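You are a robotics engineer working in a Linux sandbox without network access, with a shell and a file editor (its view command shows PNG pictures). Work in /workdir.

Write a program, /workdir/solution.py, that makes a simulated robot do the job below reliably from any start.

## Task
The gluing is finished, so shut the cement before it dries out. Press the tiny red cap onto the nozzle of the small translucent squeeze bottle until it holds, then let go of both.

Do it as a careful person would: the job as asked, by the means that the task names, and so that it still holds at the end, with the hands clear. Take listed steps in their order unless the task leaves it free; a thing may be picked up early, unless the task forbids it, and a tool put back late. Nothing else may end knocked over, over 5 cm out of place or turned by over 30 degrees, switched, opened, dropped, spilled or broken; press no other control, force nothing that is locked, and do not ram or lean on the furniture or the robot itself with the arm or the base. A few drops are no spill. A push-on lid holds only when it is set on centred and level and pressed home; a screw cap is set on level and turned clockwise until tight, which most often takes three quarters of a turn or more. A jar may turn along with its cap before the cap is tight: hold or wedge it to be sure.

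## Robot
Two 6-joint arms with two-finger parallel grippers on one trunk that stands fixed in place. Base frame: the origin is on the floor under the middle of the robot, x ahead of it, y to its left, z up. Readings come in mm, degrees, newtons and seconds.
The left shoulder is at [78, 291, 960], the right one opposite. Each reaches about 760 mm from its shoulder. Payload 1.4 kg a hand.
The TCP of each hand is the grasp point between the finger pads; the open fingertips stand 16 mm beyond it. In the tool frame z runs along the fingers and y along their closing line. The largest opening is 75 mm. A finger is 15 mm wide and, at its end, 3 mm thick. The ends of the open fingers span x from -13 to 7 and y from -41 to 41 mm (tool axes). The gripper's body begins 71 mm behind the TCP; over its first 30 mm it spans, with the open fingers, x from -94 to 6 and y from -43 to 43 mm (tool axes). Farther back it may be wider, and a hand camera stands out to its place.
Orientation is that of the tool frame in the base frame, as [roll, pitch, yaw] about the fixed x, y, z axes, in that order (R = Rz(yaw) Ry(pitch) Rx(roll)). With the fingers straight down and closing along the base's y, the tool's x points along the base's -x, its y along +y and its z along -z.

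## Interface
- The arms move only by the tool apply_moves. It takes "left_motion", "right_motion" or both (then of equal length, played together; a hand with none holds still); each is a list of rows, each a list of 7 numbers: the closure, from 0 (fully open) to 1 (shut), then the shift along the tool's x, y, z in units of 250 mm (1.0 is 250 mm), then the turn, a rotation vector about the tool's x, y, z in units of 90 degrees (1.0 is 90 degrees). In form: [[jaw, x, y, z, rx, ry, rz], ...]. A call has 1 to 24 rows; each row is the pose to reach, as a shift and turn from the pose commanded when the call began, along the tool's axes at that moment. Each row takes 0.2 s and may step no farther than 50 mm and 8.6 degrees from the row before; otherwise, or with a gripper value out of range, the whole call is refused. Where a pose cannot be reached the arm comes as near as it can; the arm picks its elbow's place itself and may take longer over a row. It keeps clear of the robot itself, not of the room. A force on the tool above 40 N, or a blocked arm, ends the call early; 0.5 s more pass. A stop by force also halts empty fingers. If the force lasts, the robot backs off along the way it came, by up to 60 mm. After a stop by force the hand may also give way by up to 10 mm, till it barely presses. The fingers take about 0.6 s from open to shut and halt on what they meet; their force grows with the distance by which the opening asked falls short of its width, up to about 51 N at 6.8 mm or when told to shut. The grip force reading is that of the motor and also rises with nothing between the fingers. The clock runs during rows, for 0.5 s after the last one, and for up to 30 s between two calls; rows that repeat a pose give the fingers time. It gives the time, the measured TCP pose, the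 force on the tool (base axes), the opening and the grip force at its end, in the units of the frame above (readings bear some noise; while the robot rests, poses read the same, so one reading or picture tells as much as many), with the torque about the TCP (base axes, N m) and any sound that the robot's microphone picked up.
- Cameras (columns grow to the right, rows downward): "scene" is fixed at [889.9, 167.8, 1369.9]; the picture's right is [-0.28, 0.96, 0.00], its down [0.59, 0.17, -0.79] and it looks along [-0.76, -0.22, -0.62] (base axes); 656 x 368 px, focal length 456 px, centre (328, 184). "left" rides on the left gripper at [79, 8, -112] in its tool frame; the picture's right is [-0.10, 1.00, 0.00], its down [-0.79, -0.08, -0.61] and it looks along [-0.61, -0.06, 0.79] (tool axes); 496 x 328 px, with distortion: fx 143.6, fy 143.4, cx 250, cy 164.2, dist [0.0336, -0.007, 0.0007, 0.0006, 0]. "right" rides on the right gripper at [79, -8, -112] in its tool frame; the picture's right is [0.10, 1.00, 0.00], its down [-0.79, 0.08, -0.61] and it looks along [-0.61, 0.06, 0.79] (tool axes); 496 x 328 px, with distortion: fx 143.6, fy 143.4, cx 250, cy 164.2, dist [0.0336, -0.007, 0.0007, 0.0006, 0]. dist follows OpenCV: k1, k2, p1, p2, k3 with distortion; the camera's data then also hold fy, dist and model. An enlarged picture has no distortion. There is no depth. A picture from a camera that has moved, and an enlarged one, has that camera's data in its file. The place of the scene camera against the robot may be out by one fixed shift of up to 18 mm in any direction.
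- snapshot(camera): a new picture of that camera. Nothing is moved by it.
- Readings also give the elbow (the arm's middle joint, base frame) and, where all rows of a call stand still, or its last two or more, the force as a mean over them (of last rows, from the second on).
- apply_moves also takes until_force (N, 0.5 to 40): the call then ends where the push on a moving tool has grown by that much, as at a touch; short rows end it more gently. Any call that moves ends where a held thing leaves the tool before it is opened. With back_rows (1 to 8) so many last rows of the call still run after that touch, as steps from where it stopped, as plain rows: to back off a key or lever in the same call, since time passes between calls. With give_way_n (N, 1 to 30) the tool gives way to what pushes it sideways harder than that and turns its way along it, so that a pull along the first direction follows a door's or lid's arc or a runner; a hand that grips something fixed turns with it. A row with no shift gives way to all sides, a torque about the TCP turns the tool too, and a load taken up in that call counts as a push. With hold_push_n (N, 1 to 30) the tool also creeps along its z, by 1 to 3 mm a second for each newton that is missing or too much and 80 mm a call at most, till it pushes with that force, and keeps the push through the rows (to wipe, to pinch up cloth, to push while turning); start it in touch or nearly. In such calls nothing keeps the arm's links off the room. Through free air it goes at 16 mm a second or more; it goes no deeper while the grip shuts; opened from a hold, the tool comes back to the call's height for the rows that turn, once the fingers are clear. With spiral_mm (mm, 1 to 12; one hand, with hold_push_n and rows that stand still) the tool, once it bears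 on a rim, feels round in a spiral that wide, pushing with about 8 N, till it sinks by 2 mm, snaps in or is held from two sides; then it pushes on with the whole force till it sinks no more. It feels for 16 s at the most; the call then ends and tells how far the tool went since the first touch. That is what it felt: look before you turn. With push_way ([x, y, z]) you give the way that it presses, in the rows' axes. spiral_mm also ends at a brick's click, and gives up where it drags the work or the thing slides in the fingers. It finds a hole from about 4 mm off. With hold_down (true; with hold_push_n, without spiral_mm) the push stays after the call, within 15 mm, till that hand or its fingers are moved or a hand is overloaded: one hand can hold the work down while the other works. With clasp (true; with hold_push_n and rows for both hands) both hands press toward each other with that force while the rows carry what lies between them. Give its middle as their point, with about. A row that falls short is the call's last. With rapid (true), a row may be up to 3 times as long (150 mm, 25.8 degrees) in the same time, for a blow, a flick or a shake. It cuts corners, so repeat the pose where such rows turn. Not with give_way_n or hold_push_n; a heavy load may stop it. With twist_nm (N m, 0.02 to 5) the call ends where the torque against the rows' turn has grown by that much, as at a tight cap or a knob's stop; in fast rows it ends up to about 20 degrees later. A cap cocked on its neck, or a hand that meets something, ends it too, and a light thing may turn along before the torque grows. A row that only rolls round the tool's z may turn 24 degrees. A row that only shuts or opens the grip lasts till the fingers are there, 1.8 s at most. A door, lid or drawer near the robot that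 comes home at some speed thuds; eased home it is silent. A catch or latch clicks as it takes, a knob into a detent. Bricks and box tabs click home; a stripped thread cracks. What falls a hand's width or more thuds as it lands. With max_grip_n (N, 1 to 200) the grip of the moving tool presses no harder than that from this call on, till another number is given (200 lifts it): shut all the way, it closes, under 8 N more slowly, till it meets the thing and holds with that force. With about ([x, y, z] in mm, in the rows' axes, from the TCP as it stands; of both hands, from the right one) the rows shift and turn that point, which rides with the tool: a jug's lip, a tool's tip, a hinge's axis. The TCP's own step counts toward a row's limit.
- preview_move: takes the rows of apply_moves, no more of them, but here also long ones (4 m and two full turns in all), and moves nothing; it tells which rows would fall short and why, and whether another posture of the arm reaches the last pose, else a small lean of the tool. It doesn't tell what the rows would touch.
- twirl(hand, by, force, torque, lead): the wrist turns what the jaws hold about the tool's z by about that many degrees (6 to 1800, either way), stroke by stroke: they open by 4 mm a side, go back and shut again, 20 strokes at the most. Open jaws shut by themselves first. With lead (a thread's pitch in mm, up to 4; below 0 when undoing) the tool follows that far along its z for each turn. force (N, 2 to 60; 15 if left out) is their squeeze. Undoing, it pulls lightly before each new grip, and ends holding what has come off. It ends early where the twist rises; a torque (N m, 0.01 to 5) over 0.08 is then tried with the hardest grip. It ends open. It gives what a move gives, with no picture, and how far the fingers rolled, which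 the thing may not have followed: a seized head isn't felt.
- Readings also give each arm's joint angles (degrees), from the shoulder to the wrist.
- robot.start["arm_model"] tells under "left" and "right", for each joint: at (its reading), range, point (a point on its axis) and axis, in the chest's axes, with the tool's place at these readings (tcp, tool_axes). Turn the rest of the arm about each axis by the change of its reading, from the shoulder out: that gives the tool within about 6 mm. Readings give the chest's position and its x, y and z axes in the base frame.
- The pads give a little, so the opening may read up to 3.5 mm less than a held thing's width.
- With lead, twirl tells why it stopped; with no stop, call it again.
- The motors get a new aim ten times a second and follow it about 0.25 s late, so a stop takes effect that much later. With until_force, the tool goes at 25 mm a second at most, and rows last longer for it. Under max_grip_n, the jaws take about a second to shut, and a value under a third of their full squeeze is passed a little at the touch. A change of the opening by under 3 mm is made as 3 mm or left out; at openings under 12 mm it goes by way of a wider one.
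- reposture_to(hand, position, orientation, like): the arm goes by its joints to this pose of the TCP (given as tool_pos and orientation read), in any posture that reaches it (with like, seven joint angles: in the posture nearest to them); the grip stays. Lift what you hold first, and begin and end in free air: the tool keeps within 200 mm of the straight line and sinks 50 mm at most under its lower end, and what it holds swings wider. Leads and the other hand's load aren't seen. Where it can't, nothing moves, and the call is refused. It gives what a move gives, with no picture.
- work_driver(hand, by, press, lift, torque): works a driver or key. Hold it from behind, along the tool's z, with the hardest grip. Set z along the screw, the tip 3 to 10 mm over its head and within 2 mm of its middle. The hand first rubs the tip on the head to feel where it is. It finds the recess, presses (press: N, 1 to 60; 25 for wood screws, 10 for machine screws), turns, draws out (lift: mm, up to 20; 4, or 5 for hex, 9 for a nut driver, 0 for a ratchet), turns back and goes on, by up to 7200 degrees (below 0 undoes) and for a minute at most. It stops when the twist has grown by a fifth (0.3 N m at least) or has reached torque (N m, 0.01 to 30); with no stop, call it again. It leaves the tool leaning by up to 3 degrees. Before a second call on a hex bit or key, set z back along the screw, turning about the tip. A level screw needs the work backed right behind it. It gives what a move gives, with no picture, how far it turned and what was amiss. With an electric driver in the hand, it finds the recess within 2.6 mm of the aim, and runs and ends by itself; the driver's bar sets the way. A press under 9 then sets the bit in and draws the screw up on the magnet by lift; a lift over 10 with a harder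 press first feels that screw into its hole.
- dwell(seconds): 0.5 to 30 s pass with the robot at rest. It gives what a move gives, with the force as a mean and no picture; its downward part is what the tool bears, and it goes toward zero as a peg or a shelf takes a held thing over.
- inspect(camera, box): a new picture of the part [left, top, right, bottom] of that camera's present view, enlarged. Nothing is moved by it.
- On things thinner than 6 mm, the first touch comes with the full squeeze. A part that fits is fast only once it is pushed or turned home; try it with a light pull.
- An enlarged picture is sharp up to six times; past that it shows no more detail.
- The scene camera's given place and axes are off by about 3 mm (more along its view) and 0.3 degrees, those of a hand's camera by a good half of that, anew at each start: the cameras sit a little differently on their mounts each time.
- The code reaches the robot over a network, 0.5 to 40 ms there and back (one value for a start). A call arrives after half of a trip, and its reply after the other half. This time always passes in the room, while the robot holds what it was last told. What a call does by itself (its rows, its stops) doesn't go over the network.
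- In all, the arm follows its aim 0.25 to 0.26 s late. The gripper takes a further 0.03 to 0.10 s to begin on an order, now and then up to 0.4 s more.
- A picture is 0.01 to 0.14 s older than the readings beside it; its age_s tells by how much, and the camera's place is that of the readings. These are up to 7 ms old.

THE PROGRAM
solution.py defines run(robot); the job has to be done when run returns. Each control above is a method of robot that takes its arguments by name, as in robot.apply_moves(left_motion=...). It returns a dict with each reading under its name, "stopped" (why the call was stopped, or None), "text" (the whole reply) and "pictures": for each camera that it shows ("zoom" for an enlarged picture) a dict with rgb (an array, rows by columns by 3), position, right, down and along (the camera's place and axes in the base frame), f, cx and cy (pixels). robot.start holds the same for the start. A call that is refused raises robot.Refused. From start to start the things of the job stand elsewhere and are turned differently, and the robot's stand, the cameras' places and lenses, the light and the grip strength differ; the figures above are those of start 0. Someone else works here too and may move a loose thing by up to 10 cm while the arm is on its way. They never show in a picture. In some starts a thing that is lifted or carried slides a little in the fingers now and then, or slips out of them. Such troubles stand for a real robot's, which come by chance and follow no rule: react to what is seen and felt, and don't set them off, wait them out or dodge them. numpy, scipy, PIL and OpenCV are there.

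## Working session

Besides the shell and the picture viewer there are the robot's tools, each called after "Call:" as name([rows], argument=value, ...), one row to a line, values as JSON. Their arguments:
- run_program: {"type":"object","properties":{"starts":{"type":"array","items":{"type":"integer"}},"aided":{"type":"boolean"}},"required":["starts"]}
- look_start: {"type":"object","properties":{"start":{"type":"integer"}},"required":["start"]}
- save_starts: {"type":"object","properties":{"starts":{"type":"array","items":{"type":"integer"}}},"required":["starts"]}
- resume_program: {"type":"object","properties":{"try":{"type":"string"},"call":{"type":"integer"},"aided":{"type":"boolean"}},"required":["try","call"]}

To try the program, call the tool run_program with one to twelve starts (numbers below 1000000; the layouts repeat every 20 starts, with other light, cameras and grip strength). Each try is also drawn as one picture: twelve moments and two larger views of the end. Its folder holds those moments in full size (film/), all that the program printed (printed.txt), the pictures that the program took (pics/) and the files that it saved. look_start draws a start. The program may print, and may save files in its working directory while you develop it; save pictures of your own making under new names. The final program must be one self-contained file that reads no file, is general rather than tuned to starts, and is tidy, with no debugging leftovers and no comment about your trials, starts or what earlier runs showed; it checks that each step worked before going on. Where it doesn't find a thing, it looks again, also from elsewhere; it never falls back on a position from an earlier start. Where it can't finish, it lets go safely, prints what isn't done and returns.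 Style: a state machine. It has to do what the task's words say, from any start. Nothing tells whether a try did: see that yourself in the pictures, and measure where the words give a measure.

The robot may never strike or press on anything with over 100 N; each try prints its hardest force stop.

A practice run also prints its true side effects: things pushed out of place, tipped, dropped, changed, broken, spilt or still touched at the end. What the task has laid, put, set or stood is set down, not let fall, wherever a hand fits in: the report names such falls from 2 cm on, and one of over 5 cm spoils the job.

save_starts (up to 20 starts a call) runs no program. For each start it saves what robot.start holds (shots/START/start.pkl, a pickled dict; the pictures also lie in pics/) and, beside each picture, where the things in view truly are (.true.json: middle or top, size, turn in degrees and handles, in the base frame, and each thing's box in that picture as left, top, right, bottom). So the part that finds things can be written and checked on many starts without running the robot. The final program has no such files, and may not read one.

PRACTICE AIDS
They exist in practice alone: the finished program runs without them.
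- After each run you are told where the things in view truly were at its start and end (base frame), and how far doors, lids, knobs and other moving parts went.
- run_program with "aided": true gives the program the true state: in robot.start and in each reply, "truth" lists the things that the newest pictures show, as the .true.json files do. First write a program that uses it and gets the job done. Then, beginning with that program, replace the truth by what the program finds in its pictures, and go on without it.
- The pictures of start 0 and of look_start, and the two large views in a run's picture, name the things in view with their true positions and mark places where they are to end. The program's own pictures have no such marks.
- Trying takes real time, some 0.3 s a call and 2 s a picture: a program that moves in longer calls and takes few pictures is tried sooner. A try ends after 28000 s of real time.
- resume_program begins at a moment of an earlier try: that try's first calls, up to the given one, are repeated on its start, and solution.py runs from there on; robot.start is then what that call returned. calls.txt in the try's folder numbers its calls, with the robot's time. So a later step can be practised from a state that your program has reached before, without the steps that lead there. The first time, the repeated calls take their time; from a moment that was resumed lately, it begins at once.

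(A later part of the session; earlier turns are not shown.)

```bash
cd /workdir; cat dev/job.py
```

```text
def red_patches(view, place):
    """Middles of the red patches that have about the cap's size; place tells where a pixel's thing is."""
    red = (cv2.GaussianBlur(view.redness(), (0, 0), 0.7) > 0.45).astype(np.uint8)
    _, _, stats, centres = cv2.connectedComponentsWithStats(red)
    middles = [place(centre) for centre in centres[1:]]
    return [p for p, area in zip(middles, stats[1:, 4]) if 12 < area / view.scale(p) ** 2 < 260]


def standing(body):
    return body.axis[2] > 0.5


def lying(body):
    return abs(body.axis[2]) <= 0.5


def on_nozzle(cap):
    return cap.foot[2] > TABLE_Z + BOTTLE_HEIGHT / 2


def lying_axis(heading):
    """The axis of a cap on its side whose mouth points that way."""
    return -unit(heading_vector(heading) + LYING_SLOPE * UP)


def fit_resting_cap(view, middle, axis, slack):
    """The cap fitted from that pose. Its match is marked down where its tilt is more than slack degrees amiss."""
    cap = fit_cap(view, Body(CAP, middle - axis * CAP[-1, 1] / 2, axis), roll_sd=0.07, pitch_sd=0.07, range_sd=20)
    cap.match -= max(abs(angle_between(cap.axis, UP) - angle_between(axis, UP)) - slack, 0) / 35
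    return cap


def fit_held_cap(view, spot):
    """The cap fitted between the fingers. Being a cone, it may have rolled till it lies flat on either pad."""
    def fit(roll):
        axis = turn(unit(spot.middle - view.position) * roll) @ spot.axis
        cap = Body(CAP, spot.foot + 3 * (spot.axis - axis), axis)
        return fit_cap(view, cap, (6, 4, 3, 2, 2), shaded=True, roll_sd=0.07, pitch_sd=0.001, range_sd=0.3)

    cap = fit(0)
    return cap if cap.match > 0.55 else max(cap, fit(-0.09), fit(0.09), key=lambda other: other.match)


def measure_cap(camera, guess, within, least_match=0.6):
    """The cap within so many mm of guess, however it rests, from an enlarged picture; None if there is none."""
    view = camera.zoom(guess.middle, 2 * within + 20)
    if view is None:
        return None
    middles = red_patches(view, lambda pixel: view.at_depth(pixel, guess.middle))
    slack = 9 if camera.arm else 2
    for middle in sorted(middles, key=lambda p: np.linalg.norm(p - guess.middle))[:3]:
        cap = fit_resting_cap(view, middle, guess.axis, slack)
        if cap.match < 0.85:
            axes = UP, -UP, *map(lying_axis, range(0, 360, 30))
            cap = max(cap, *(fit_resting_cap(view, middle, axis, slack) for axis in axes), key=lambda fit: fit.match)
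        log("   cap", camera.name, bd(cap))  #D
        if cap.match > least_match and abs(view.depth(cap.middle) / view.depth(middle) - 1) < 0.2:
            return cap
    return None


def pinned_to_bore(view, bottle, **options):
    """The bottle fitted again with its tip on the nozzle's dark bore, if that shows."""
    bore, contrast = find_bore(view, bottle.top, bottle.axis, 1.8)
    log("      bore", contrast, (bore - view.project(bottle.top)) / view.scale(bottle.top))  #D
    return fit_bottle(view, bottle, (1, 0.7), pin=bore, **options) if contrast > 0.12 else bottle


def measure_bottle(camera, guess, within, least_match=0.55):
    """The bottle within so many mm of guess, from an enlarged picture; None if there is none."""
    view = camera.zoom(guess.middle + 4 * UP, 2 * within + 90)
    if view is None:
        return None
    spot = spot_outline(view, guess, within, rough=True)
    bottle = fit_bottle(view, spot, range_sd=15)
    log("   bottle", camera.name, spot.match, bd(bottle))  #D
    if spot.match < 0.45 or bottle.match < least_match or angle_between(bottle.axis, UP) > 12:
        return None
    return pinned_to_bore(view, bottle)


def track_bottle(view, bottle, bare):
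    """The bottle in a close view of its head, where it may have shifted a little, and how well it shows."""
    upright = dict(roll_sd=0.001, pitch_sd=0.001, range_sd=0.05)
    spot = spot_outline(view, bottle, 8)
    bottle = fit_bottle(view, spot, (1.2, 0.8, 0.5), **upright)
    log("   track", spot.match, bd(bottle))  #D
    return pinned_to_bore(view, bottle, **upright) if bare else bottle, spot.match


def seated(bottle):
    """The cap as it sits on that bottle."""
    return Body(CAP, bottle.top - SEAT_DEPTH * bottle.axis, bottle.axis)


def shows_capped(camera, guess):
    """Whether that camera shows the cap down on the nozzle of the bottle that stands near guess."""
    bottle = measure_bottle(camera, guess, 35)
    cap = bottle and measure_cap(camera, seated(bottle), 10)
    if cap is None or not standing(cap):
        return False
    view, home = camera.last, seated(bottle).foot
    log("verify", np.linalg.norm(view.at_depth(view.project(cap.foot), home) - home))  #D
    return np.linalg.norm(view.at_depth(view.project(cap.foot), home) - home) < 3.5


def on_table(body, eye=None):
    """The body at rest on the table: straight below where it was seen, or along the sight from eye."""
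    z, axis = (TABLE_Z, UP) if standing(body) else (TABLE_Z + CAP[-1, 1], -UP)
    if lying(body):
        z, axis = TABLE_Z + LYING_HEIGHT, lying_axis(heading_of(-body.axis))
    foot = body.foot if eye is None else eye + (body.foot - eye) * (z - eye[2]) / (body.foot[2] - eye[2])
    return Body(body.profile, [foot[0], foot[1], z], axis, body.match)


def room_from_bottle(bottle, centres, radii):
    """The least distance between some balls and the bottle."""
    if bottle is None:
        return np.inf
    off = centres - bottle.foot
    r, z = np.hypot(off[:, 0], off[:, 1]), off[:, 2]
    return min((np.hypot(np.maximum(r - radius, 0), np.maximum(z - height, 0)) - radii).min()
               for radius, height in ((21, 54), (10, 70), (4, BOTTLE_HEIGHT)))


def room_from_tray(tray, centres, radii):
    """The least distance between some balls and the tray."""
    if tray is None:
        return np.inf
    aside = np.maximum([-cv2.pointPolygonTest(tray, (float(x), float(y)), True) for x, y in centres[:, :2]], 0)
    return (np.hypot(aside, np.maximum(centres[:, 2] - TABLE_Z - RIM_HEIGHT, 0)) - radii).min()


def grasp_point(cap, R):
    """The TCP's place for taking a standing cap just above its flare, or a fallen one with its mouth left free."""
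    if standing(cap):
        return cap.foot + 3.8 * cap.axis - unit(R[:, 2] * [1, 1, 0]) - R @ CORNER
    lower, upper = sorted((R @ CORNER, R @ FAR_CORNER), key=lambda corner: corner[2])
    return cap.foot + 6.5 * cap.axis - 1.5 * unit((upper - lower) * [1, 1, 0]) - 2.9 * UP - lower


def above(arm, p):
    """The place at travelling height from which the tool slants down to p."""
    return p + (TRAVEL_Z - p[2]) * (UP - 0.3 * heading_vector(arm.bearing(p)))


def strain(q, shortfalls=0):
    """A cost for joint angles that stretch the arm out, or for a pose that has none. Each shortfall raises it."""
    bend = 2 if q is None else q[2]
    return (max(50 - bend, 0) + shortfalls * max(70 - bend, 0)) / 4


class Job:
    """The states of the job. Each does one step, checks it and returns the next state, or raises a Setback."""

    def __init__(self, robot):
        self.scene = Camera(robot, "scene")
        self.senses = Senses(robot.start)
        self.arms = [Arm(robot, self.senses, side) for side in ("right", "left")]
        self.worker, self.watcher = self.arms
        self.cap = self.bottle = None       # where they rest
        self.first_place = None             # where the cap was first found
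        self.tray = None                    # its outline
        self.heading = self.lean = None     # how the worker takes the cap
        self.held = None                    # the cap in the worker's tool axes
        self.seen = self.watched = None     # the bottle as the worker's and the watcher's camera place it
        self.hover = None                   # the worker's joint angles over the nozzle, while the cap is down on it
        self.height = None                  # how high the cap hovers over the nozzle
        self.patience = 0                   # how many more setbacks the present hold is worth
        self.done = False
        self.calibrated, self.grasps_tried, self.watches = set(), [], 0

    # Finding the things.

    def park(self, arm):
        q = arm.need(arm.points[0] + [200, 0, 80], hand_axes(0, 0), arm.home)
        if abs(q - arm.aim).max() > 1:
            arm.rise(TRAVEL_Z)
            arm.move(q)

    def travel(self, arm, p, R):
        """Goes up and over to a high pose, by way of the parking place if the hand would dip near the bottle."""
        arm.rise(TRAVEL_Z)
        q = arm.reaches(p, R)
        q = arm.need(p, R) if q is None else q
        if min(room_from_bottle(self.bottle, *arm.balls(at)) for at in np.linspace(arm.aim, q, 12)) < 15:
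            log("VIA PARK")  #D
            self.park(arm)
        arm.move(q)

    def overlook(self, arm, point):
        """Turns the hand's camera on a point of the table from some way off."""
        heading = arm.bearing(point)
        distance = np.clip(np.linalg.norm((point - arm.points[0])[:2]) - 170, 230, 480)
        p = arm.points[0] * [1, 1, 0] + distance * heading_vector(heading) + (TRAVEL_Z + 20) * UP
        self.travel(arm, p, hand_axes(heading, 20))

    def lookouts(self):
        """Cameras to search with, each brought into place when its turn comes."""
        self.park(self.watcher)
        if self.held:
            self.worker.rise(TRAVEL_Z)
            yield self.scene
        self.park(self.worker)
        yield self.scene
        for ahead, aside in ((80, 50), (-80, -50), (150, -100), (0, 180)):
            for arm, side in zip(self.arms, (-1, 1)):
                self.overlook(arm, WORK_AREA + [ahead, side * aside, 0])
                yield from (self.scene, arm.camera)
                self.park(arm)

    def find_bottle(self, camera, view):
        for foot, _ in spot_bottles(view, WORK_AREA, 350, 4)[:3]:
            bottle = measure_bottle(camera, Body(BOTTLE, foot), 25, least_match=0.7)
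            if bottle:
                return on_table(bottle, view.position if camera is self.scene else None)
        return None

    def find_cap(self, camera, view):
        if self.bottle and shows_capped(camera, self.bottle):
            return seated(self.bottle)
        middles = red_patches(view, lambda pixel: view.at_height(pixel, TABLE_Z + 6))
        middles = [p for p in middles if abs(p - WORK_AREA).max() < 350]
        for middle in sorted(middles, key=lambda p: np.linalg.norm(p - WORK_AREA))[:5]:
            cap = measure_cap(camera, Body(CAP, middle - 6 * UP), 15, least_match=0.8)
            if cap:
                return on_table(cap, view.position if camera is self.scene else None)
        return None

    def survey(self):
        """Finds the bottle, and the cap unless it is in the hand, with one camera after another."""
        self.bottle = self.seen = self.watched = None
        for camera in self.lookouts():
            view = camera.look()
            self.tray = spot_tray(view) if camera is self.scene else self.tray
            self.bottle = self.bottle or self.find_bottle(camera, view)
            if self.bottle and self.held:
                return self.carry
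            self.cap = self.cap or (None if self.held else self.find_cap(camera, view))
            log("survey", bd(self.cap), bd(self.bottle))  #D
            if self.bottle and self.cap:
                self.first_place = self.cap.foot if self.first_place is None else self.first_place
                self.done = self.senses.snap and on_nozzle(self.cap)
                return self.retire if self.done else self.plan
        print("The", "cap" if self.bottle else "bottle", "can't be found.")
        return self.give_up

    # Picking up the cap.

    def room_for(self, centres, radii):
        return min(room_from_bottle(self.bottle, centres, radii), room_from_tray(self.tray, centres, radii))

    def room_at(self, arm, p, R):
        """How much room the hand has on its way down to that pose; None if there is none or it is out of reach."""
        top = above(arm, p)
        way = np.vstack([p, p + 15 * UP, np.linspace(p + 30 * UP, top, 4)])
        room = min(self.room_for(at + HAND[:, :3] @ R.T, HAND[:, 3]) for at in way)
        if room > -3 and all(arm.reaches(at, R) is not None for at in (p + 30 * UP, p, top)):
            return room
        return None

    def clearance(self, arm, cap, R):
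        """How much room the hand and its camera's sight of the cap have for that grasp; None if there is none."""
        p = grasp_point(cap, R)
        room = self.room_at(arm, p, R)
        sight = np.linspace(p + R @ arm.camera.position, cap.middle, 30)
        clear = np.inf if on_nozzle(cap) else 2.5 * self.room_for(sight, 3)
        return min(room, clear) if room is not None and clear > -3 else None

    def grasps(self, arm):
        """Headings and leans with which that hand might take the cap, and what each costs."""
        if not standing(self.cap):
            # Only the outermost leans leave the hand enough turn to right the cap. Other grasps lay it better.
            if lying(self.cap):
                ways = {0: (46, 52), 180: (-30,), 90: (), 270: ()}
            else:
                ways = dict.fromkeys(range(0, 360, 20), (46, 52, -30))
            for (way, best), lean in itertools.product(ways.items(), (-30, -16, 0, 20, 34, 46, 52)):
                detour = 0 if lean in best else 20 if best else 25
                yield heading_of(-self.cap.axis) + way, lean, abs(lean - 25) / 10 + detour
            return
        # The arm sags more than it reads, so it may have to reach higher and farther than the nozzle.
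        # A grasp that can't reach the nozzle still serves to bring the cap nearer to the other arm.
        bearing = arm.bearing(self.bottle.foot)
        beyond = self.bottle.top + 45 * UP + 15 * heading_vector(bearing)
        for lean in (22, 28, 34, 38, 42, 46, 49, 52):
            R = hand_axes(bearing, lean)
            cost = abs(lean - 35) / 5 + strain(arm.reaches(beyond, R), arm.shortfalls)
            cost += 30 if arm.reaches(self.bottle.top + 25 * UP, R) is None else 0
            for swing in range(-70, 71, 10):
                yield arm.bearing(self.cap.foot) + swing, lean, cost + abs(swing) / 12

    def plan(self):
        """Chooses an arm and a grasp that clear the bottle, see the cap, and reach it and the nozzle with ease."""
        options = []
        for index, arm in enumerate(self.arms):
            for heading, lean, cost in self.grasps(arm):
                R = hand_axes(heading, lean)
                room = self.clearance(arm, self.cap, R)
                if room is not None:
                    cost += 2 * index + strain(arm.reaches(grasp_point(self.cap, R) + 30 * UP, R), arm.shortfalls)
                    cost += max(22 - room, 0) ** 2 / 30
                    cost += 5 * sum(tried[0] == index and abs(tried[1] - lean) < 8 for tried in self.grasps_tried)
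                    options.append((cost, index, heading, lean))
        if not options or len(self.grasps_tried) > MOST_SETBACKS:
< truncated lines 306-398 >
...ddle, 45)
        cap = fit_held_cap(view, spot_held_cap(view, self.held_cap(), 7))
        held = cap.moved(-R.T @ p, R.T)  #D
        log("hold", held.foot, held.foot - self.held.foot, angle_between(held.axis, self.held.axis), bd(cap))  #D
        if cap.match > 0.43:
            self.held = cap.moved(-R.T @ p, R.T)
        return cap.match > 0.43 or np.mean(view.redness() > 0.45) > 0.06

    def check_hold(self, view=None):
        if not self.measure_hold(view):
            self.patience -= 1
            raise Setback("it is unclear how the cap sits in the fingers")

    # Bringing it over the nozzle.

    def capping_pose(self, bottle, height, most_tilt):
        """The hand's pose that holds the cap so high over the nozzle, tilted only as far as that eases the reach."""
        mouth = bottle.top + height * bottle.axis
        R = hand_axes(self.worker.bearing(self.bottle.foot), self.lean)
        R = turn_between(R @ self.held.axis, bottle.axis) @ R
        options = []
        for tilt in range(most_tilt + 1):
            leaning = turn(-R[:, 1] * np.radians(tilt)) @ R
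            q = self.worker.reaches(mouth - leaning @ self.held.foot, leaning)
            if q is not None:
                options.append((strain(q) + 0.8 * tilt, mouth - leaning @ self.held.foot, leaning))
        if not options:
            self.patience = 0
            self.worker.shortfalls += 1
            raise Setback("the cap can't be brought to the nozzle as it sits in the fingers")
        log("pose", angle_between(min(options, key=lambda o: o[0])[2] @ self.held.axis, bottle.axis), "lean", np.degrees(np.arccos(-min(options, key=lambda o: o[0])[2][2, 2])))  #D
        return min(options, key=lambda option: option[0])[1:]

    def sight_bottle(self, guess, within):
        self.seen = measure_bottle(self.worker.camera, guess, within)
        if self.seen is None:
            raise Setback("the bottle isn't where it was")

    def carry(self):
        arm = self.worker
        if self.patience <= 0:
            return self.put_down
        self.park(self.watcher)
        p, R = self.capping_pose(self.bottle, 25, 12)
        self.travel(arm, p + (TRAVEL_Z + 10 - p[2]) * (UP - 0.5 * heading_vector(arm.bearing(p))), R)
        self.measure_hold()
        self.sight_bottle(self.bottle, 45)
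        arm.glide(*self.capping_pose(self.seen, 26, 12))
        self.sight_bottle(self.seen, 15)
        self.bottle = on_table(self.seen)
        return self.watch

    def viewpoints(self):
        """Joint angles from which the other hand's camera sees the nozzle from the side, the best first."""
        arm, sign = self.watcher, 1 if self.watcher.side == "left" else -1
        centres, radii = self.worker.balls(self.worker.aim)
        sights = (23, 85), (17, 85), (23, 100), (23, 70), (30, 85), (17, 100), (17, 70), (23, 56), (30, 65), (17, 56)
        for distance, (elevation, stereo) in itertools.product((215, 265, 320), sights):
            azimuth = self.worker.bearing(self.bottle.foot) + 180 - sign * stereo
            eye = self.bottle.top + distance * unit(heading_vector(azimuth) + np.tan(np.radians(elevation)) * UP)
            for askew, lean in ((38, 32), (38, 45), (28, 58), (40, 58), (50, 32), (-38, 32), (-38, 45)):
                R = hand_axes(azimuth + 180 + sign * askew, lean)
                q = arm.reaches(eye - R @ arm.camera.position, R)
                if q is None:
                    continue
                way = [arm.balls(step) for step in np.linspace(arm.aim, q, 16)]
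                apart = min((np.linalg.norm(c[:, None] - centres, axis=-1) - r[:, None] - radii).min() for c, r in way)
                room = min(room_from_bottle(self.bottle, *balls) for balls in way)
                log("viewpoint", elevation, stereo, askew, lean, apart, room, q)  #D
                if apart > 25 and room > 30:
                    log("VIEW", distance, elevation, stereo, askew, lean, apart, room)  #D
                    yield q
                    break

    def watch(self):
        """Brings the other hand's camera to where the nozzle shows against a ground that isn't red."""
        self.watches += 1
        for q in itertools.islice(self.viewpoints(), (self.watches - 1) % 3, None):
            self.watcher.move(q)
            self.watched = measure_bottle(self.watcher.camera, self.bottle, 40)
            if self.watched:
                view = self.watcher.camera.last
                across = unit(np.cross(UP, self.watched.top - view.position))
                around = [self.watched.top + x * across + z * UP for x in range(-9, 10, 2) for z in range(-6, 15, 2)]
                if np.mean(sample(view.redness(), view.project(around)) > 0.45) < 0.03:
                    return self.align
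            else:
                self.sight_bottle(self.seen, 15)
        raise Setback("the other hand gets no clear view of the nozzle")

    def offset(self):
        """From the nozzle's tip to the cap's mouth, as the two hands' cameras see it together.

        The view from the side also tells the held cap's pitch."""
        views = [arm.camera.zoom(bottle.top - 3 * UP, 62)
                 for arm, bottle in ((self.worker, self.seen), (self.watcher, self.watched))]
        bottles, shown = zip(*(track_bottle(view, bottle, self.hover is None) if view else (None, 0)
                               for view, bottle in zip(views, (self.seen, self.watched))))
        if min(shown) < 0.28 or max(shown) < 0.48:
            raise Setback("the nozzle is lost from sight")
        self.seen, self.watched = bottles
        self.check_hold(views[0])
        to_watcher = turn_between(self.seen.axis, self.watched.axis)
        spot = spot_held_cap(views[1], self.held_cap().moved(-self.seen.top).moved(self.watched.top, to_watcher), 13)
        from_side = fit_cap(views[1], spot, (5, 3, 2, 2), roll_sd=0.15, pitch_sd=0.001, range_sd=0.1, below=FREE_HEIGHT)
        log("   side", spot.match, bd(from_side))  #D
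        if from_side.match < 0.4:
            raise Setback("the cap doesn't show from the side")
        self.held.axis = self.worker.pose()[1].T @ to_watcher.T @ from_side.axis
        rows, values = [], []
        for view, bottle, cap in zip(views, bottles, (self.held_cap(), from_side)):
            level = turn_between(bottle.axis, UP)
            sight = level @ unit(cap.foot - view.position)
            across = unit(np.cross(UP, sight))
            rows += [across, 0.3 * np.cross(sight, across)]
            values += list(rows[-2:] @ level @ (view.at_depth(view.project(cap.foot), bottle.top) - bottle.top))
        log("   offset", np.linalg.lstsq(np.array(rows), np.array(values), rcond=None)[0])  #D
        return np.linalg.lstsq(np.array(rows), np.array(values), rcond=None)[0]

    def levers(self):
        """How the cap's mouth moves (mm) for a degree of each joint."""
        p, R, points, axes = self.worker.chain(self.worker.angles())
        return np.radians(np.cross(axes, p + R @ self.held.foot - points))

    def align(self):
        """Brings the cap, upright, to where the shoulder joint alone will lower it onto the nozzle."""
        arm = self.worker
        p, R = self.capping_pose(self.seen, 13, 3)
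        arm.settle(p, R)
        self.sight_bottle(self.seen, 15)
        for attempt in range(14):
            offset = self.offset()
            slope = self.levers()[1] / self.levers()[1, 2] - UP
            inward = -0.5 * heading_vector(arm.bearing(p))
            error = (offset - inward - (offset[2] + 1) * slope)[:2]
            tilt = angle_between(self.held_cap().axis, self.seen.axis)
            log("align", offset, error, tilt, arm.sags[-1])  #D
            self.height = offset[2]
            if np.linalg.norm(error) < 0.8 + 0.06 * attempt and 2 < self.height < 8.5 and tilt < 4.5 + 0.1 * attempt:
                return self.insert
            mouth = self.held_cap().foot - offset + inward + (HOVER + 1) * slope + HOVER * UP
            upright = self.capping_pose(self.seen, HOVER, 3)[1]
            if tilt > 4 or angle_between(upright @ self.held.axis, R @ self.held.axis) > 2:
                R = upright
            arm.settle(mouth - R @ self.held.foot, R)
        raise Setback("the cap doesn't come to rest over the nozzle")

    # Pressing it on.

    def swing_shoulder(self, start, degrees):
        """Turns the shoulder joint alone, to so many degrees below the angles start."""
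        goal = start + degrees * SHOULDER
        self.worker.play([*np.linspace(self.worker.aim, goal, 13)[1:], goal, goal])

    def insert(self):
        arm = self.worker
        self.hover = arm.aim
        lag = arm.angles()[1] - arm.aim[1]
        self.swing_shoulder(self.hover, 1.2 + lag + (self.height + SEAT_DEPTH) / -self.levers()[1, 2])
        offset = self.offset()
        log("insert", offset)  #D
        if not self.senses.snap and (offset[2] > -2.5 or np.linalg.norm(offset[:2]) > 2):
            raise Setback("the cap didn't slide onto the nozzle")
        return self.press

    def press(self):
        """Presses and relaxes, harder each time, till the cap snaps. Each joint gives what a straight push takes."""
        arm, rest = self.worker, self.worker.aim
        per_newton = np.degrees(np.degrees(self.levers()) @ -UP / 1000 / STIFFNESS)
        start = arm.pose()[0]  #D
        for force in (7, 10, 13, 16):
            arm.play([rest + per_newton * force * share for share in eased(10) + [1] + eased(10)[::-1] + [0]])
            log("press", force, arm.pose()[0] - start)  #D
            if self.senses.snap:
                return self.release
        raise Setback("the cap didn't snap on")

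    def withdraw(self):
        """Takes the cap off the nozzle again. If the bottle comes along, the cap holds after all."""
        down, hover, self.hover = self.worker.aim, self.hover, None
        self.swing_shoulder(hover, -2.0)
        bottle = measure_bottle(self.watcher.camera, self.watched, 25)
        if bottle is None:
            raise Setback("the bottle isn't where it was")
        if bottle.top[2] > self.watched.top[2] + 5:
            self.senses.snap = True
            self.swing_shoulder(down, 0)
            return self.release
        self.watched = bottle
        return self.align if self.patience > 0 else self.put_down

    def release(self):
        """Opens the fingers and lifts them off the way they came."""
        arm, hover = self.worker, self.hover
        arm.grip(22 if hover is None and not self.senses.snap else 40)
        self.held = self.hover = None
        if hover is not None:
            arm.move(hover)
        arm.rise(TABLE_Z + BOTTLE_HEIGHT + 50)
        return self.verify

    def verify(self):
        """The job is done if the cap has snapped home and has stayed there with the fingers open."""
        looks = (self.watcher.camera, self.watched), (self.worker.camera, self.seen)
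        self.done = self.senses.snap and any(guess and shows_capped(camera, guess) for camera, guess in looks)
        return self.retire if self.done else self.survey

    def retire(self):
        self.park(self.watcher)
        self.park(self.worker)
        return None

    # Getting over a setback.

    def recover(self):
        """Goes on from wherever things are now."""
        self.patience -= 1
        if self.done:
            return self.retire
        if self.senses.snap or not self.holding():
            return self.release
        return self.survey if self.hover is None else self.withdraw

    def landings(self):
        """Hand poses that set the held cap down, near the stretch of table that is known to be clear, and their costs.

        It lands mouth down if the hand can turn that far; else it is laid so that a better grasp can follow."""
        upright = np.clip(np.degrees(np.arctan2(-self.held.axis[0], -self.held.axis[2])), -32, 48)
        least_tilt, tilt = (angle_between(hand_axes(0, lean) @ self.held.axis, UP) for lean in (upright, self.lean))
        stands = least_tilt < 28
        stretch = np.linspace(self.first_place, self.bottle.foot if self.bottle else self.first_place, 12)
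        for ahead, aside in itertools.product(range(-120, 61, 30), range(-120, 121, 30)):
            spot = WORK_AREA + [ahead, aside, 0 if stands else LYING_HEIGHT]
            astray = np.linalg.norm(stretch - spot, axis=1).min() ** 2 / 1200
            crowding = max(110 - self.room_for(spot[None], 0), 0) ** 2 / 600
            for swing in range(-120, 121, 20):
                R = hand_axes(self.worker.bearing(spot) + swing, upright if stands or tilt > 125 else self.lean)
                cost = abs(swing) / 30 if stands else abs(heading_of(R @ -self.held.axis)) / 10
                yield cost + astray + crowding, spot - R @ self.held.foot, R

    def can_right(self, cap):
        """Whether a hand would have room for the grasp that rights a cap lying like that."""
        R = hand_axes(heading_of(-cap.axis), 46)
        return any((self.clearance(arm, cap, R) or 0) > 18 for arm in self.arms)

    def put_down(self):
        """Sets the cap on the table, to take it afresh."""
        arm = self.worker
        if not self.holding():
            raise Setback("the cap isn't in the fingers")
        landings = sorted(self.landings(), key=lambda landing: landing[0])
        for choosy, (_, p, R) in itertools.product((True, False), landings):
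            if arm.reaches(p - 14 * UP, R) is not None and (self.room_at(arm, p, R) or 0) > 20:
                landed = self.held.moved(p, R)
                if not (choosy and lying(landed)) or self.can_right(landed):
                    break
        else:
            raise Setback("there is no room to set the cap down")
        log("landing", p, heading_of(-R[:, 0]), "tilt", angle_between(R @ self.held.axis, UP))  #D
        self.park(self.watcher)
        self.travel(arm, above(arm, p), R)
        arm.glide(p + 25 * UP, R)
        arm.glide(p - 14 * UP, R, least_rows=16)
        arm.hold_still()
        arm.grip(40)
        self.held = None
        return self.survey

    def give_up(self):
        """Leaves the cap on the table or on the nozzle, whichever it is nearer to."""
        if self.holding() and self.hover is None:
            self.put_down()
        self.release()
        return self.retire


def run(robot):
    job = Job(robot)
    state, setbacks = job.survey, 0
    while state and setbacks < MOST_SETBACKS + 3:
        log("STATE", state.__name__)  #D
        try:
            state = state()
        except (Setback, robot.Refused, ValueError, cv2.error) as setback:
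            log("SETBACK", setback, __import__("traceback").format_exc() if isinstance(setback, ValueError) else "")  #D
            print(f"Setback in {state.__name__}: {setback}.")
            setbacks += 1
            state = job.recover if setbacks < MOST_SETBACKS else job.give_up
    print("The cap is pressed onto the bottle." if job.done else "Not done: the cap isn't pressed onto the bottle.")
```

```bash
cd /workdir; sed -n 300,402p dev/job.py
```

```text
                if room is not None:
                    cost += 2 * index + strain(arm.reaches(grasp_point(self.cap, R) + 30 * UP, R), arm.shortfalls)
                    cost += max(22 - room, 0) ** 2 / 30
                    cost += 5 * sum(tried[0] == index and abs(tried[1] - lean) < 8 for tried in self.grasps_tried)
                    options.append((cost, index, heading, lean))
        if not options or len(self.grasps_tried) > MOST_SETBACKS:
            print("No grasp is left that would bring the cap to the nozzle.")
            return self.give_up
        log("plan", np.array(min(options)))  #D
        _, index, self.heading, self.lean = min(options)
        self.grasps_tried.append((index, self.lean))
        self.worker, self.watcher = self.arms[index], self.arms[1 - index]
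        return self.approach

    def calibrate(self, arm):
        """Finds where the hand's camera truly sits, from where the open fingertips show in it."""
        p, R = arm.pose()
        offset = spot_fingers(arm.camera.zoom(p + R @ CORNER, 75), p, R)
        log("fingers", offset)  #D
        if offset is not None:
            arm.camera.position = arm.camera.position - offset
            self.calibrated.add(arm.side)

    def sight_cap(self, guess, within):
        """The cap as the worker's camera places it, provided that it still rests about as guess has it."""
        cap = measure_cap(self.worker.camera, guess, within)
        if cap is None:
            self.cap = None
            raise Setback("the cap isn't where it was")
        if angle_between(cap.axis, guess.axis) > 22 or np.linalg.norm((cap.foot - guess.foot)[:2]) > 40:
            self.cap = on_table(cap)
            raise Setback("the cap rests otherwise than it seemed")
        return cap

    def approach(self):
        """Goes to above the cap, and makes sure that neither it nor the bottle has been moved meanwhile."""
        arm = self.worker
        self.watcher.gap, arm.gap = 0, OPENING
        self.park(self.watcher)
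        self.overlook(arm, self.cap.foot)
        if arm.side not in self.calibrated:
            self.calibrate(arm)
        R = hand_axes(self.heading, self.lean)
        self.travel(arm, above(arm, grasp_point(self.cap, R)), R)
        cap = self.sight_cap(self.cap, 35)
        bottle = self.find_bottle(self.scene, self.scene.look())
        if bottle and np.linalg.norm(bottle.foot - self.bottle.foot) > 25:
            log("BOTTLE MOVED", bd(bottle))  #D
            self.bottle = bottle
            return self.plan
        self.cap = self.cap.moved(cap.middle - self.cap.middle)
        return self.grasp

    def grasp(self):
        arm, R = self.worker, hand_axes(self.heading, self.lean)
        cap, self.cap = self.cap, None
        arm.grip(22)
        arm.glide(grasp_point(cap, R) + 32 * UP, R)
        cap = self.sight_cap(cap, 20)
        if abs(cap.axis @ R[:, 1]) < 0.7:
            R = turn_between(R[:, 1], unit(R[:, 1] - cap.axis * (cap.axis @ R[:, 1]))) @ R
        if lying(cap) and self.clearance(arm, on_table(cap), R) is None:
            self.cap = on_table(cap)
            raise Setback("the hand has no room at the cap as it lies")
        for attempt in range(9):
            arm.settle(grasp_point(cap, R) + (0 if attempt else 14) * UP, R)
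            cap = self.sight_cap(cap, 12)
            p, R_now = arm.pose()
            error = (grasp_point(cap, R_now) - p) @ np.c_[heading_vector(self.heading), R_now[:, 1], UP]
            log("grasp", error, arm.sags[-1])  #D
            if (abs(error) < np.array([1.8, 1.3, 0.9 if standing(cap) else 1.4]) * (1 + 0.1 * attempt)).all():
                break
        else:
            raise Setback("the fingers don't come to rest round the cap")
        self.held = cap.moved(-R_now.T @ p, R_now.T)
        self.patience, self.senses.snap = 3 if standing(cap) else 0, False
        arm.pinch()
        log("PINCH", arm.gap, arm.reading("finger_gap"), arm.reading("gripper_force"))  #D
        arm.rise(p[2] + 25)
        if not standing(cap):
            return self.put_down
        self.check_hold()
        return self.carry

    def holding(self):
        gap, force = self.worker.reading("finger_gap"), self.worker.reading("gripper_force")
        return self.held is not None and gap > 4 and force > 1

    def held_cap(self):
        return self.held.moved(*self.worker.pose())

    def measure_hold(self, view=None):
        """Measures how the cap sits in the fingers now, since it may have slid, and tells whether that is clear.

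        Its pitch doesn't show from here, and against a red ground the last measure has to stand."""
        if not self.holding():
            raise Setback("the cap isn't in the fingers")
        p, R = self.worker.pose()
        view = view or self.worker.camera.zoom(self.held_cap().middle, 45)
        cap = fit_held_cap(view, spot_held_cap(view, self.held_cap(), 7))
        held = cap.moved(-R.T @ p, R.T)  #D
        log("hold", held.foot, held.foot - self.held.foot, angle_between(held.axis, self.held.axis), bd(cap))  #D
        if cap.match > 0.43:
```

```bash
cd /workdir; sed -n 1,330p dev/core.py
```

```text
"""Presses the red cap onto the nozzle of the cement bottle.

One hand (the worker) takes the cap, while the other hand's camera (the watcher) looks at the nozzle from the side.
Cap and bottle are measured by fitting their silhouettes to enlarged pictures. The job is a state machine:

    survey -> plan -> approach -> grasp -> carry -> watch -> align -> insert -> press -> release -> verify -> retire

A step that fails its check leads to recover, and from there back to survey, by way of withdraw, put_down or release
where the cap is still in the hand. When nothing helps, give_up lets go safely.
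"""
import itertools

import cv2
import numpy as np
from scipy.ndimage import gaussian_filter1d
from scipy.spatial.transform import Rotation

UP = np.array([0.0, 0.0, 1.0])
TABLE_Z = 750.0
TRAVEL_Z = TABLE_Z + 140
WORK_AREA = np.array([500.0, 0.0, TABLE_Z])  # the middle of what is searched
RIM_HEIGHT = 20.0   # of the tray
HOLD_FORCE = 12.0   # a harder grip would shoot the tapered cap away if it slipped
FREE_HEIGHT = 7.0   # so much of a held cap shows below the fingers
HOVER = 5.0         # how high the cap's mouth is lined up over the nozzle
SEAT_DEPTH = 4.8    # how far the nozzle reaches into a cap that is home
MOST_SETBACKS = 20

# Profiles of the two round things: (radius, height) in mm, from the foot up.
CAP = np.array([[0, 0], [4.54, 0], [4.54, 1.78], [3.95, 3.16], [3.34, 11.15], [2.59, 12.24], [0, 12.24]])
BOTTLE = np.array([[0, 0], [19.5, 0], [20.9, 1.2], [20.9, 44.5], [18.1, 52.2], [14.2, 56.1], [8.5, 59.5],
                   [9.5, 59.51], [9.5, 66.0], [8.3, 66.05], [3.5, 72.4], [2.4, 82.6], [0, 82.6]])
BOTTLE_HEIGHT = BOTTLE[-1, 1]
LYING_SLOPE, LYING_HEIGHT = 0.128, 4.7  # how a cap on its side slopes, and how high its mouth is then

# The arm: joint stiffness (N m / rad), and a detour (degrees) that brings every joint in from one side.
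STIFFNESS = np.array([80.0, 80.0, 80.0, 10.0, 10.0, 10.0])
DETOUR = np.array([0.8, -2.5, 2.5, -3.0, 1.5, 1.5])
TRAIL = np.array([0.23, -0.6, 0.55, -0.4, 0.35, 0.35])
SHOULDER = np.eye(6)[1]
LEAST_BEND = 27.0

# The hand in the tool's axes: the outline of an open finger, the fingertip's two corners, and
# balls (x, y, z, radius) that cover the nearly shut fingers, the body, the camera's strut and the camera.
OPENING = 75.0
FINGER = np.array([[0, 48.0, 0], [6.5, 40.2, 13.7], [6.6, 37.5, 14], [-3.2, 37.65, 16.4], [-22, 38.45, 1]])
CORNER, FAR_CORNER = np.array([6.5, 0, 14]), np.array([-3.2, 0, 16.4])
HAND = np.array([[x, side * y, z, radius] for side in (1, -1) for x, y, z, radius in (
    (1, 13, 9, 7), (-6, 15, -4, 13), (-12, 20, -24, 19), (-20, 24, -48, 27), (-18, 28, -85, 28), (-68, 28, -85, 30),
    (-44, 0, -130, 36), (5, 4, -122, 12), (30, 4, -122, 12), (55, 4, -122, 12), (88, 8, -120, 22))])


class Setback(Exception):
    """A step didn't work out."""


def unit(v):
    v = np.asarray(v, float)
    return v / np.linalg.norm(v, axis=-1, keepdims=True)


def turn(rotvec):
    return Rotation.from_rotvec(rotvec).as_matrix()


def turn_between(a, b):
    """The smallest rotation that takes direction a to direction b."""
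    c = np.cross(a, b)
    s = np.linalg.norm(c)
    return turn(c / s * np.arctan2(s, np.dot(a, b))) if s > 1e-9 else np.eye(3)


def angle_between(a, b):
    return np.degrees(np.arccos(np.clip(np.dot(unit(a), unit(b)), -1, 1)))


def eased(rows):
    """Shares of a way, one for each of at least so many rows, that gather and lose speed gently."""
    return list((1 - np.cos(np.linspace(0, np.pi, int(rows) + 2)[1:])) / 2)


def heading_vector(heading):
    return np.array([np.cos(np.radians(heading)), np.sin(np.radians(heading)), 0.0])


def heading_of(v):
    return np.degrees(np.arctan2(v[1], v[0]))


def hand_axes(heading, lean):
    """Tool axes with a level closing line and the fingers leaning from straight down toward heading."""
    return turn(UP * np.radians(heading)) @ turn([0, -np.radians(lean), 0]) @ np.diag([-1.0, 1.0, -1.0])


class View:
    """One picture with its camera's geometry."""

    def __init__(self, picture, position, axes):
        self.rgb = picture["rgb"].astype(np.float32)
        self.position, self.axes = np.array(position, float), axes
        self.f = np.array([picture["f"], picture.get("fy", picture["f"])])
        self.centre = np.array([picture["cx"], picture["cy"]]) - 0.5
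        self.dist = picture.get("dist")
        self.size = np.array(self.rgb.shape[1::-1])

    def project(self, points):
        d = (np.asarray(points, float) - self.position) @ self.axes.T
        depth = np.maximum(d[..., 2], 1.0)
        x, y = d[..., 0] / depth, d[..., 1] / depth
        if self.dist is not None:
            k1, k2, p1, p2, k3 = self.dist
            r2 = np.minimum(x * x + y * y, 5.0)
            k = 1 + r2 * (k1 + r2 * (k2 + r2 * k3))
            x, y = x * k + 2 * p1 * x * y + p2 * (r2 + 2 * x * x), y * k + p1 * (r2 + 2 * y * y) + 2 * p2 * x * y
        return np.stack([x, y], -1) * self.f + self.centre

    def ray(self, pixel):
        xy = (np.asarray(pixel, float) - self.centre) / self.f
        if self.dist is not None:
            xy = cv2.undistortPoints(xy.reshape(-1, 1, 2), np.eye(3), np.array(self.dist, float)).reshape(xy.shape)
        return unit(np.concatenate([xy, np.ones(xy.shape[:-1] + (1,))], -1) @ self.axes)

    def depth(self, points):
        return (np.asarray(points, float) - self.position) @ self.axes[2]

    def scale(self, point):
        """Pixels per mm at that point."""
        return self.f[0] / self.depth(point)

    def at_depth(self, pixel, point):
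        """The place seen at pixel that lies as deep in the view as point."""
        ray = self.ray(pixel)
        return self.position + ray * self.depth(point) / (ray @ self.axes[2])

    def at_height(self, pixel, z):
        ray = self.ray(pixel)
        return self.position + ray * ((z - self.position[2]) / np.minimum(ray[..., 2:], -1e-3))

    def shows(self, pixels, margin=0):
        return ((pixels >= margin) & (pixels <= self.size - 1 - margin)).all(-1)

    def redness(self):
        return np.log((self.rgb[..., 0] + 10) / (self.rgb[..., 1] + 10))

    def blueness(self):
        return np.log((self.rgb[..., 2] + 15) / (self.rgb[..., 0] + 15))

    def brightness(self):
        return np.log(self.rgb[..., :2].mean(-1) + 10)


def sample(image, pixels):
    """The image's values at any array of pixels."""
    count = pixels.size // 2
    grid = np.resize(pixels.astype(np.float32), (count // 1024 + 1, 1024, 2))
    values = cv2.remap(image, grid, None, cv2.INTER_LINEAR, borderMode=cv2.BORDER_REPLICATE)
    return values.reshape(-1, *image.shape[2:])[:count].reshape(pixels.shape[:-1] + image.shape[2:])


class Camera:
    """The scene camera, or the one that rides on an arm."""

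    def __init__(self, robot, name, arm=None):
        self.robot, self.name, self.arm = robot, name, arm
        self.first = robot.start["pictures"][name]
        self.position = np.array(self.first["position"], float)
        self.axes = np.array([self.first[k] for k in ("right", "down", "along")], float)
        if arm:
            p, R = arm.pose()
            self.position, self.axes = R.T @ (self.position - p), self.axes @ R

    def view(self, picture):
        if self.arm is None:
            return View(picture, self.position, self.axes)
        p, R = self.arm.pose()
        return View(picture, p + R @ self.position, self.axes @ R.T)

    def look(self):
        self.last = self.view(self.robot.snapshot(camera=self.name)["pictures"][self.name])
        keepview(self.last)  #D
        return self.last

    def zoom(self, point, span):
        """An enlarged view, about span mm high, around point; None if the camera doesn't face it."""
        whole = self.view(self.first)
        pixel = whole.project(point)
        if whole.depth(point) < 20 or not whole.shows(pixel, -8):
            return None
        height = span * whole.f[0] * np.linalg.norm(point - whole.position) / whole.depth(point) ** 2
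        box = np.round(whole.size * np.clip(height / whole.size[1], 1 / 8, 1)).astype(int)
        corner = np.clip(np.round(pixel - box / 2).astype(int), 0, whole.size - box)
        reply = self.robot.inspect(camera=self.name, box=[int(v) for v in (*corner, *(corner + box))])
        self.last = self.view(reply["pictures"]["zoom"])
        keepview(self.last)  #D
        return self.last


def outline(profile, foot, axis, eye, step):
    """Silhouette of a round body as seen from eye: points, their normals and their heights."""
    to_eye = eye - foot
    eye_z = to_eye @ axis
    eye_r = max(np.linalg.norm(to_eye - eye_z * axis), 1e-6)
    ex = (to_eye - eye_z * axis) / eye_r
    ey = np.cross(axis, ex)
    edges = np.diff(profile, axis=0)
    slope = np.arctan2(-edges[:, 0], edges[:, 1])
    rows = []
    for i, edge in enumerate(edges):
        if abs(np.cos(slope[i])) > 1e-3:
            n = max(1, int(np.linalg.norm(edge) / step))
            r, z = (profile[i] + ((np.arange(n) + 0.5) / n)[:, None] * edge).T
            cosine = (r + np.tan(slope[i]) * (z - eye_z)) / eye_r
            for side in (1, -1):
                phi = side * np.arccos(np.clip(cosine, -1, 1))
                rows.append(np.c_[r, z, phi, np.full(n, slope[i])][abs(cosine) < 1])
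        if i + 1 < len(edges) and slope[i + 1] > slope[i]:
            r, z = profile[i + 1]
            n = max(8, int(2 * np.pi * r / step))
            phi = ((np.arange(n) + 0.5) / n * 2 - 1) * np.pi
            tilt = np.arctan((eye_r * np.cos(phi) - r) / (z - eye_z + 1e-9))
            rows.append(np.c_[np.full(n, r), np.full(n, z), phi, tilt][(tilt > slope[i]) & (tilt < slope[i + 1])])
    r, z, phi, tilt = np.vstack(rows).T
    outward = np.cos(phi)[:, None] * ex + np.sin(phi)[:, None] * ey
    points = foot + r[:, None] * outward + z[:, None] * axis
    normals = np.cos(tilt)[:, None] * outward + np.sin(tilt)[:, None] * axis
    reach = 2.2 * profile[:, 0].max() + 0.5 * profile[-1, 1]
    along = np.linspace(-reach, reach, 61)[None, :, None] * unit(points - eye)[:, None]
    probe = (points + normals * 0.01 * profile[:, 0].max() - foot)[:, None] + along
    probe_z = probe @ axis
    probe_r = np.sqrt(np.maximum((probe ** 2).sum(-1) - probe_z ** 2, 0))
    free = ~(probe_r < np.interp(probe_z, profile[1:-1, 1], profile[1:-1, 0], left=0, right=0)).any(1)
    return points[free], normals[free], z[free]


class Body:
    """Pose of a round body, with the share of its silhouette that a picture confirmed."""

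    def __init__(self, profile, foot, axis=UP, match=0.0):
        self.profile, self.foot, self.axis, self.match = profile, np.array(foot, float), unit(axis), match

    @property
    def top(self):
        return self.foot + self.axis * self.profile[-1, 1]

    @property
    def middle(self):
        return (self.foot + self.top) / 2

    def moved(self, shift, rotation=np.eye(3)):
        return Body(self.profile, rotation @ self.foot + shift, rotation @ self.axis, self.match)

    def shifted(self, view, pixels, match):
        """The body moved across the view by so many pixels."""
        shift = view.at_depth(view.project(self.middle) + pixels, self.middle) - self.middle
        return Body(self.profile, self.foot + shift, self.axis, match)

    def outline(self, view, spacing=2.0):
        points, normals, heights = outline(self.profile, self.foot, self.axis, view.position,
                                           spacing / view.scale(self.middle))
        return points, normals, heights, view.project(points), unit((normals @ view.axes.T)[:, :2])


def fit_silhouette(view, body, edge_strength, floor, widths, roll_sd=0.1, pitch_sd=0.1, range_sd=10.0,
                   below=np.inf, pin=None):
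    """Moves body till its silhouette lies on the picture's edges, searching widths (pixels) in turn.

    The sd's tell how far it may roll in the picture, pitch toward the camera (radians) and shift along the sight (mm).
    Only the part below that height counts, and the body's top is held to the pixel pin."""
    start = body
    for width in widths:
        points, normals, heights, pixels, across = body.outline(view)
        use = view.shows(pixels, 3) & (heights < below)
        if use.sum() < 12:
            return Body(body.profile, body.foot, body.axis)
        points, normals, heights, pixels, across = (a[use] for a in (points, normals, heights, pixels, across))
        steps = np.arange(-width - 3, width + 3.01, 0.5)
        strength = edge_strength(pixels[:, None] + steps[None, :, None] * across[:, None], heights)[:, 4:-4]
        steps = steps[4:-4]
        best = (strength * (1 - 0.3 * (steps / (width + 1)) ** 2))[:, 1:-1].argmax(1) + 1
        before, peak, after = (strength[np.arange(len(best)), best + k] for k in (-1, 0, 1))
        offset = steps[best] + 0.25 * np.clip((before - after) / np.minimum(before - 2 * peak + after, -1e-9), -1, 1)
        gain = view.scale(points) / np.linalg.norm((normals @ view.axes.T)[:, :2], axis=1)
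        pivot = body.middle
        rows = np.c_[normals, np.cross(points - pivot, normals)] * gain[:, None]
        sight = unit(pivot - view.position)
        aside = unit(np.cross(body.axis, sight))
        turns = np.array([np.cross(aside, body.axis) / roll_sd, aside / pitch_sd, body.axis * 100])
        prior = np.vstack([np.r_[sight, 0, 0, 0] / range_sd, np.c_[np.zeros((3, 3)), turns]])
        wanted = np.r_[(start.middle - pivot) @ sight / range_sd, turns @ np.cross(body.axis, start.axis)]
        if pin is not None:
            ways = np.cross(view.ray(pin), view.axes[:2])
            firm = 4 * view.scale(body.top)
            prior = np.vstack([prior, np.c_[ways, np.cross(body.top - pivot, ways)] * firm])
            wanted = np.r_[wanted, ways @ (view.position - body.top) * firm]
        found, change = peak > floor, np.zeros(6)
        for spread in (0.6 * width, 0.3 * width, 0.2 * width):
            weight = found / (1 + ((offset - rows @ change) / max(spread, 0.5)) ** 2) ** 2
            change = np.linalg.solve(rows.T @ (rows * weight[:, None]) + prior.T @ prior + 1e-3 * np.eye(6),
                                     rows.T @ (weight * offset) + prior.T @ wanted)
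        match = np.mean(found & (abs(offset - rows @ change) < 1.2))
        axis = turn(change[3:]) @ body.axis
        body = Body(body.profile, pivot + change[:3] - axis * body.profile[-1, 1] / 2, axis, match)
    return body


def fit_cap(view, cap, widths=(8, 5, 3, 2, 2), shaded=False, **options):
    """Fits the cap's silhouette. Between the fingers it is shaded, and there its hue tells more than its colour."""
    red, green = view.rgb[..., 0], view.rgb[..., 1]
    colour, hue, bright = red - green * min(np.median(red / (green + 1)), 1.3), view.redness(), view.brightness()

    def edge_strength(pixels, heights):
        share = sample(colour, pixels)
        share /= np.maximum(share.max(1, keepdims=True), 20)
        slopes = gaussian_filter1d([share, sample(hue, pixels), sample(bright, pixels)], 2.0, axis=2, order=1)
        heights = heights[:, None] * shaded
        return np.where(heights < 3, -slopes[0], -slopes[1]) + np.where(heights > 11.5, abs(slopes[2]), 0)

    return fit_silhouette(view, cap, edge_strength, 0.03, widths, **options)


def fit_bottle(view, bottle, reach=(3, 2.5, 1.5, 1, 0.7), **options):
    """Fits the bottle's silhouette, searching so many mm in turn. Its edge shows as a change of shade or of tint."""
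    blue, bright = view.blueness(), view.brightness()

    def edge_strength(pixels, heights):
        tint = gaussian_filter1d(sample(blue, pixels), 2.0, axis=1, order=1)
        shade = gaussian_filter1d(sample(bright, pixels), 1.6, axis=1, order=1)
        return np.hypot(shade, 3 * np.minimum(tint, 0))

    widths = np.maximum(np.array(reach) * view.scale(bottle.middle), 2)
```

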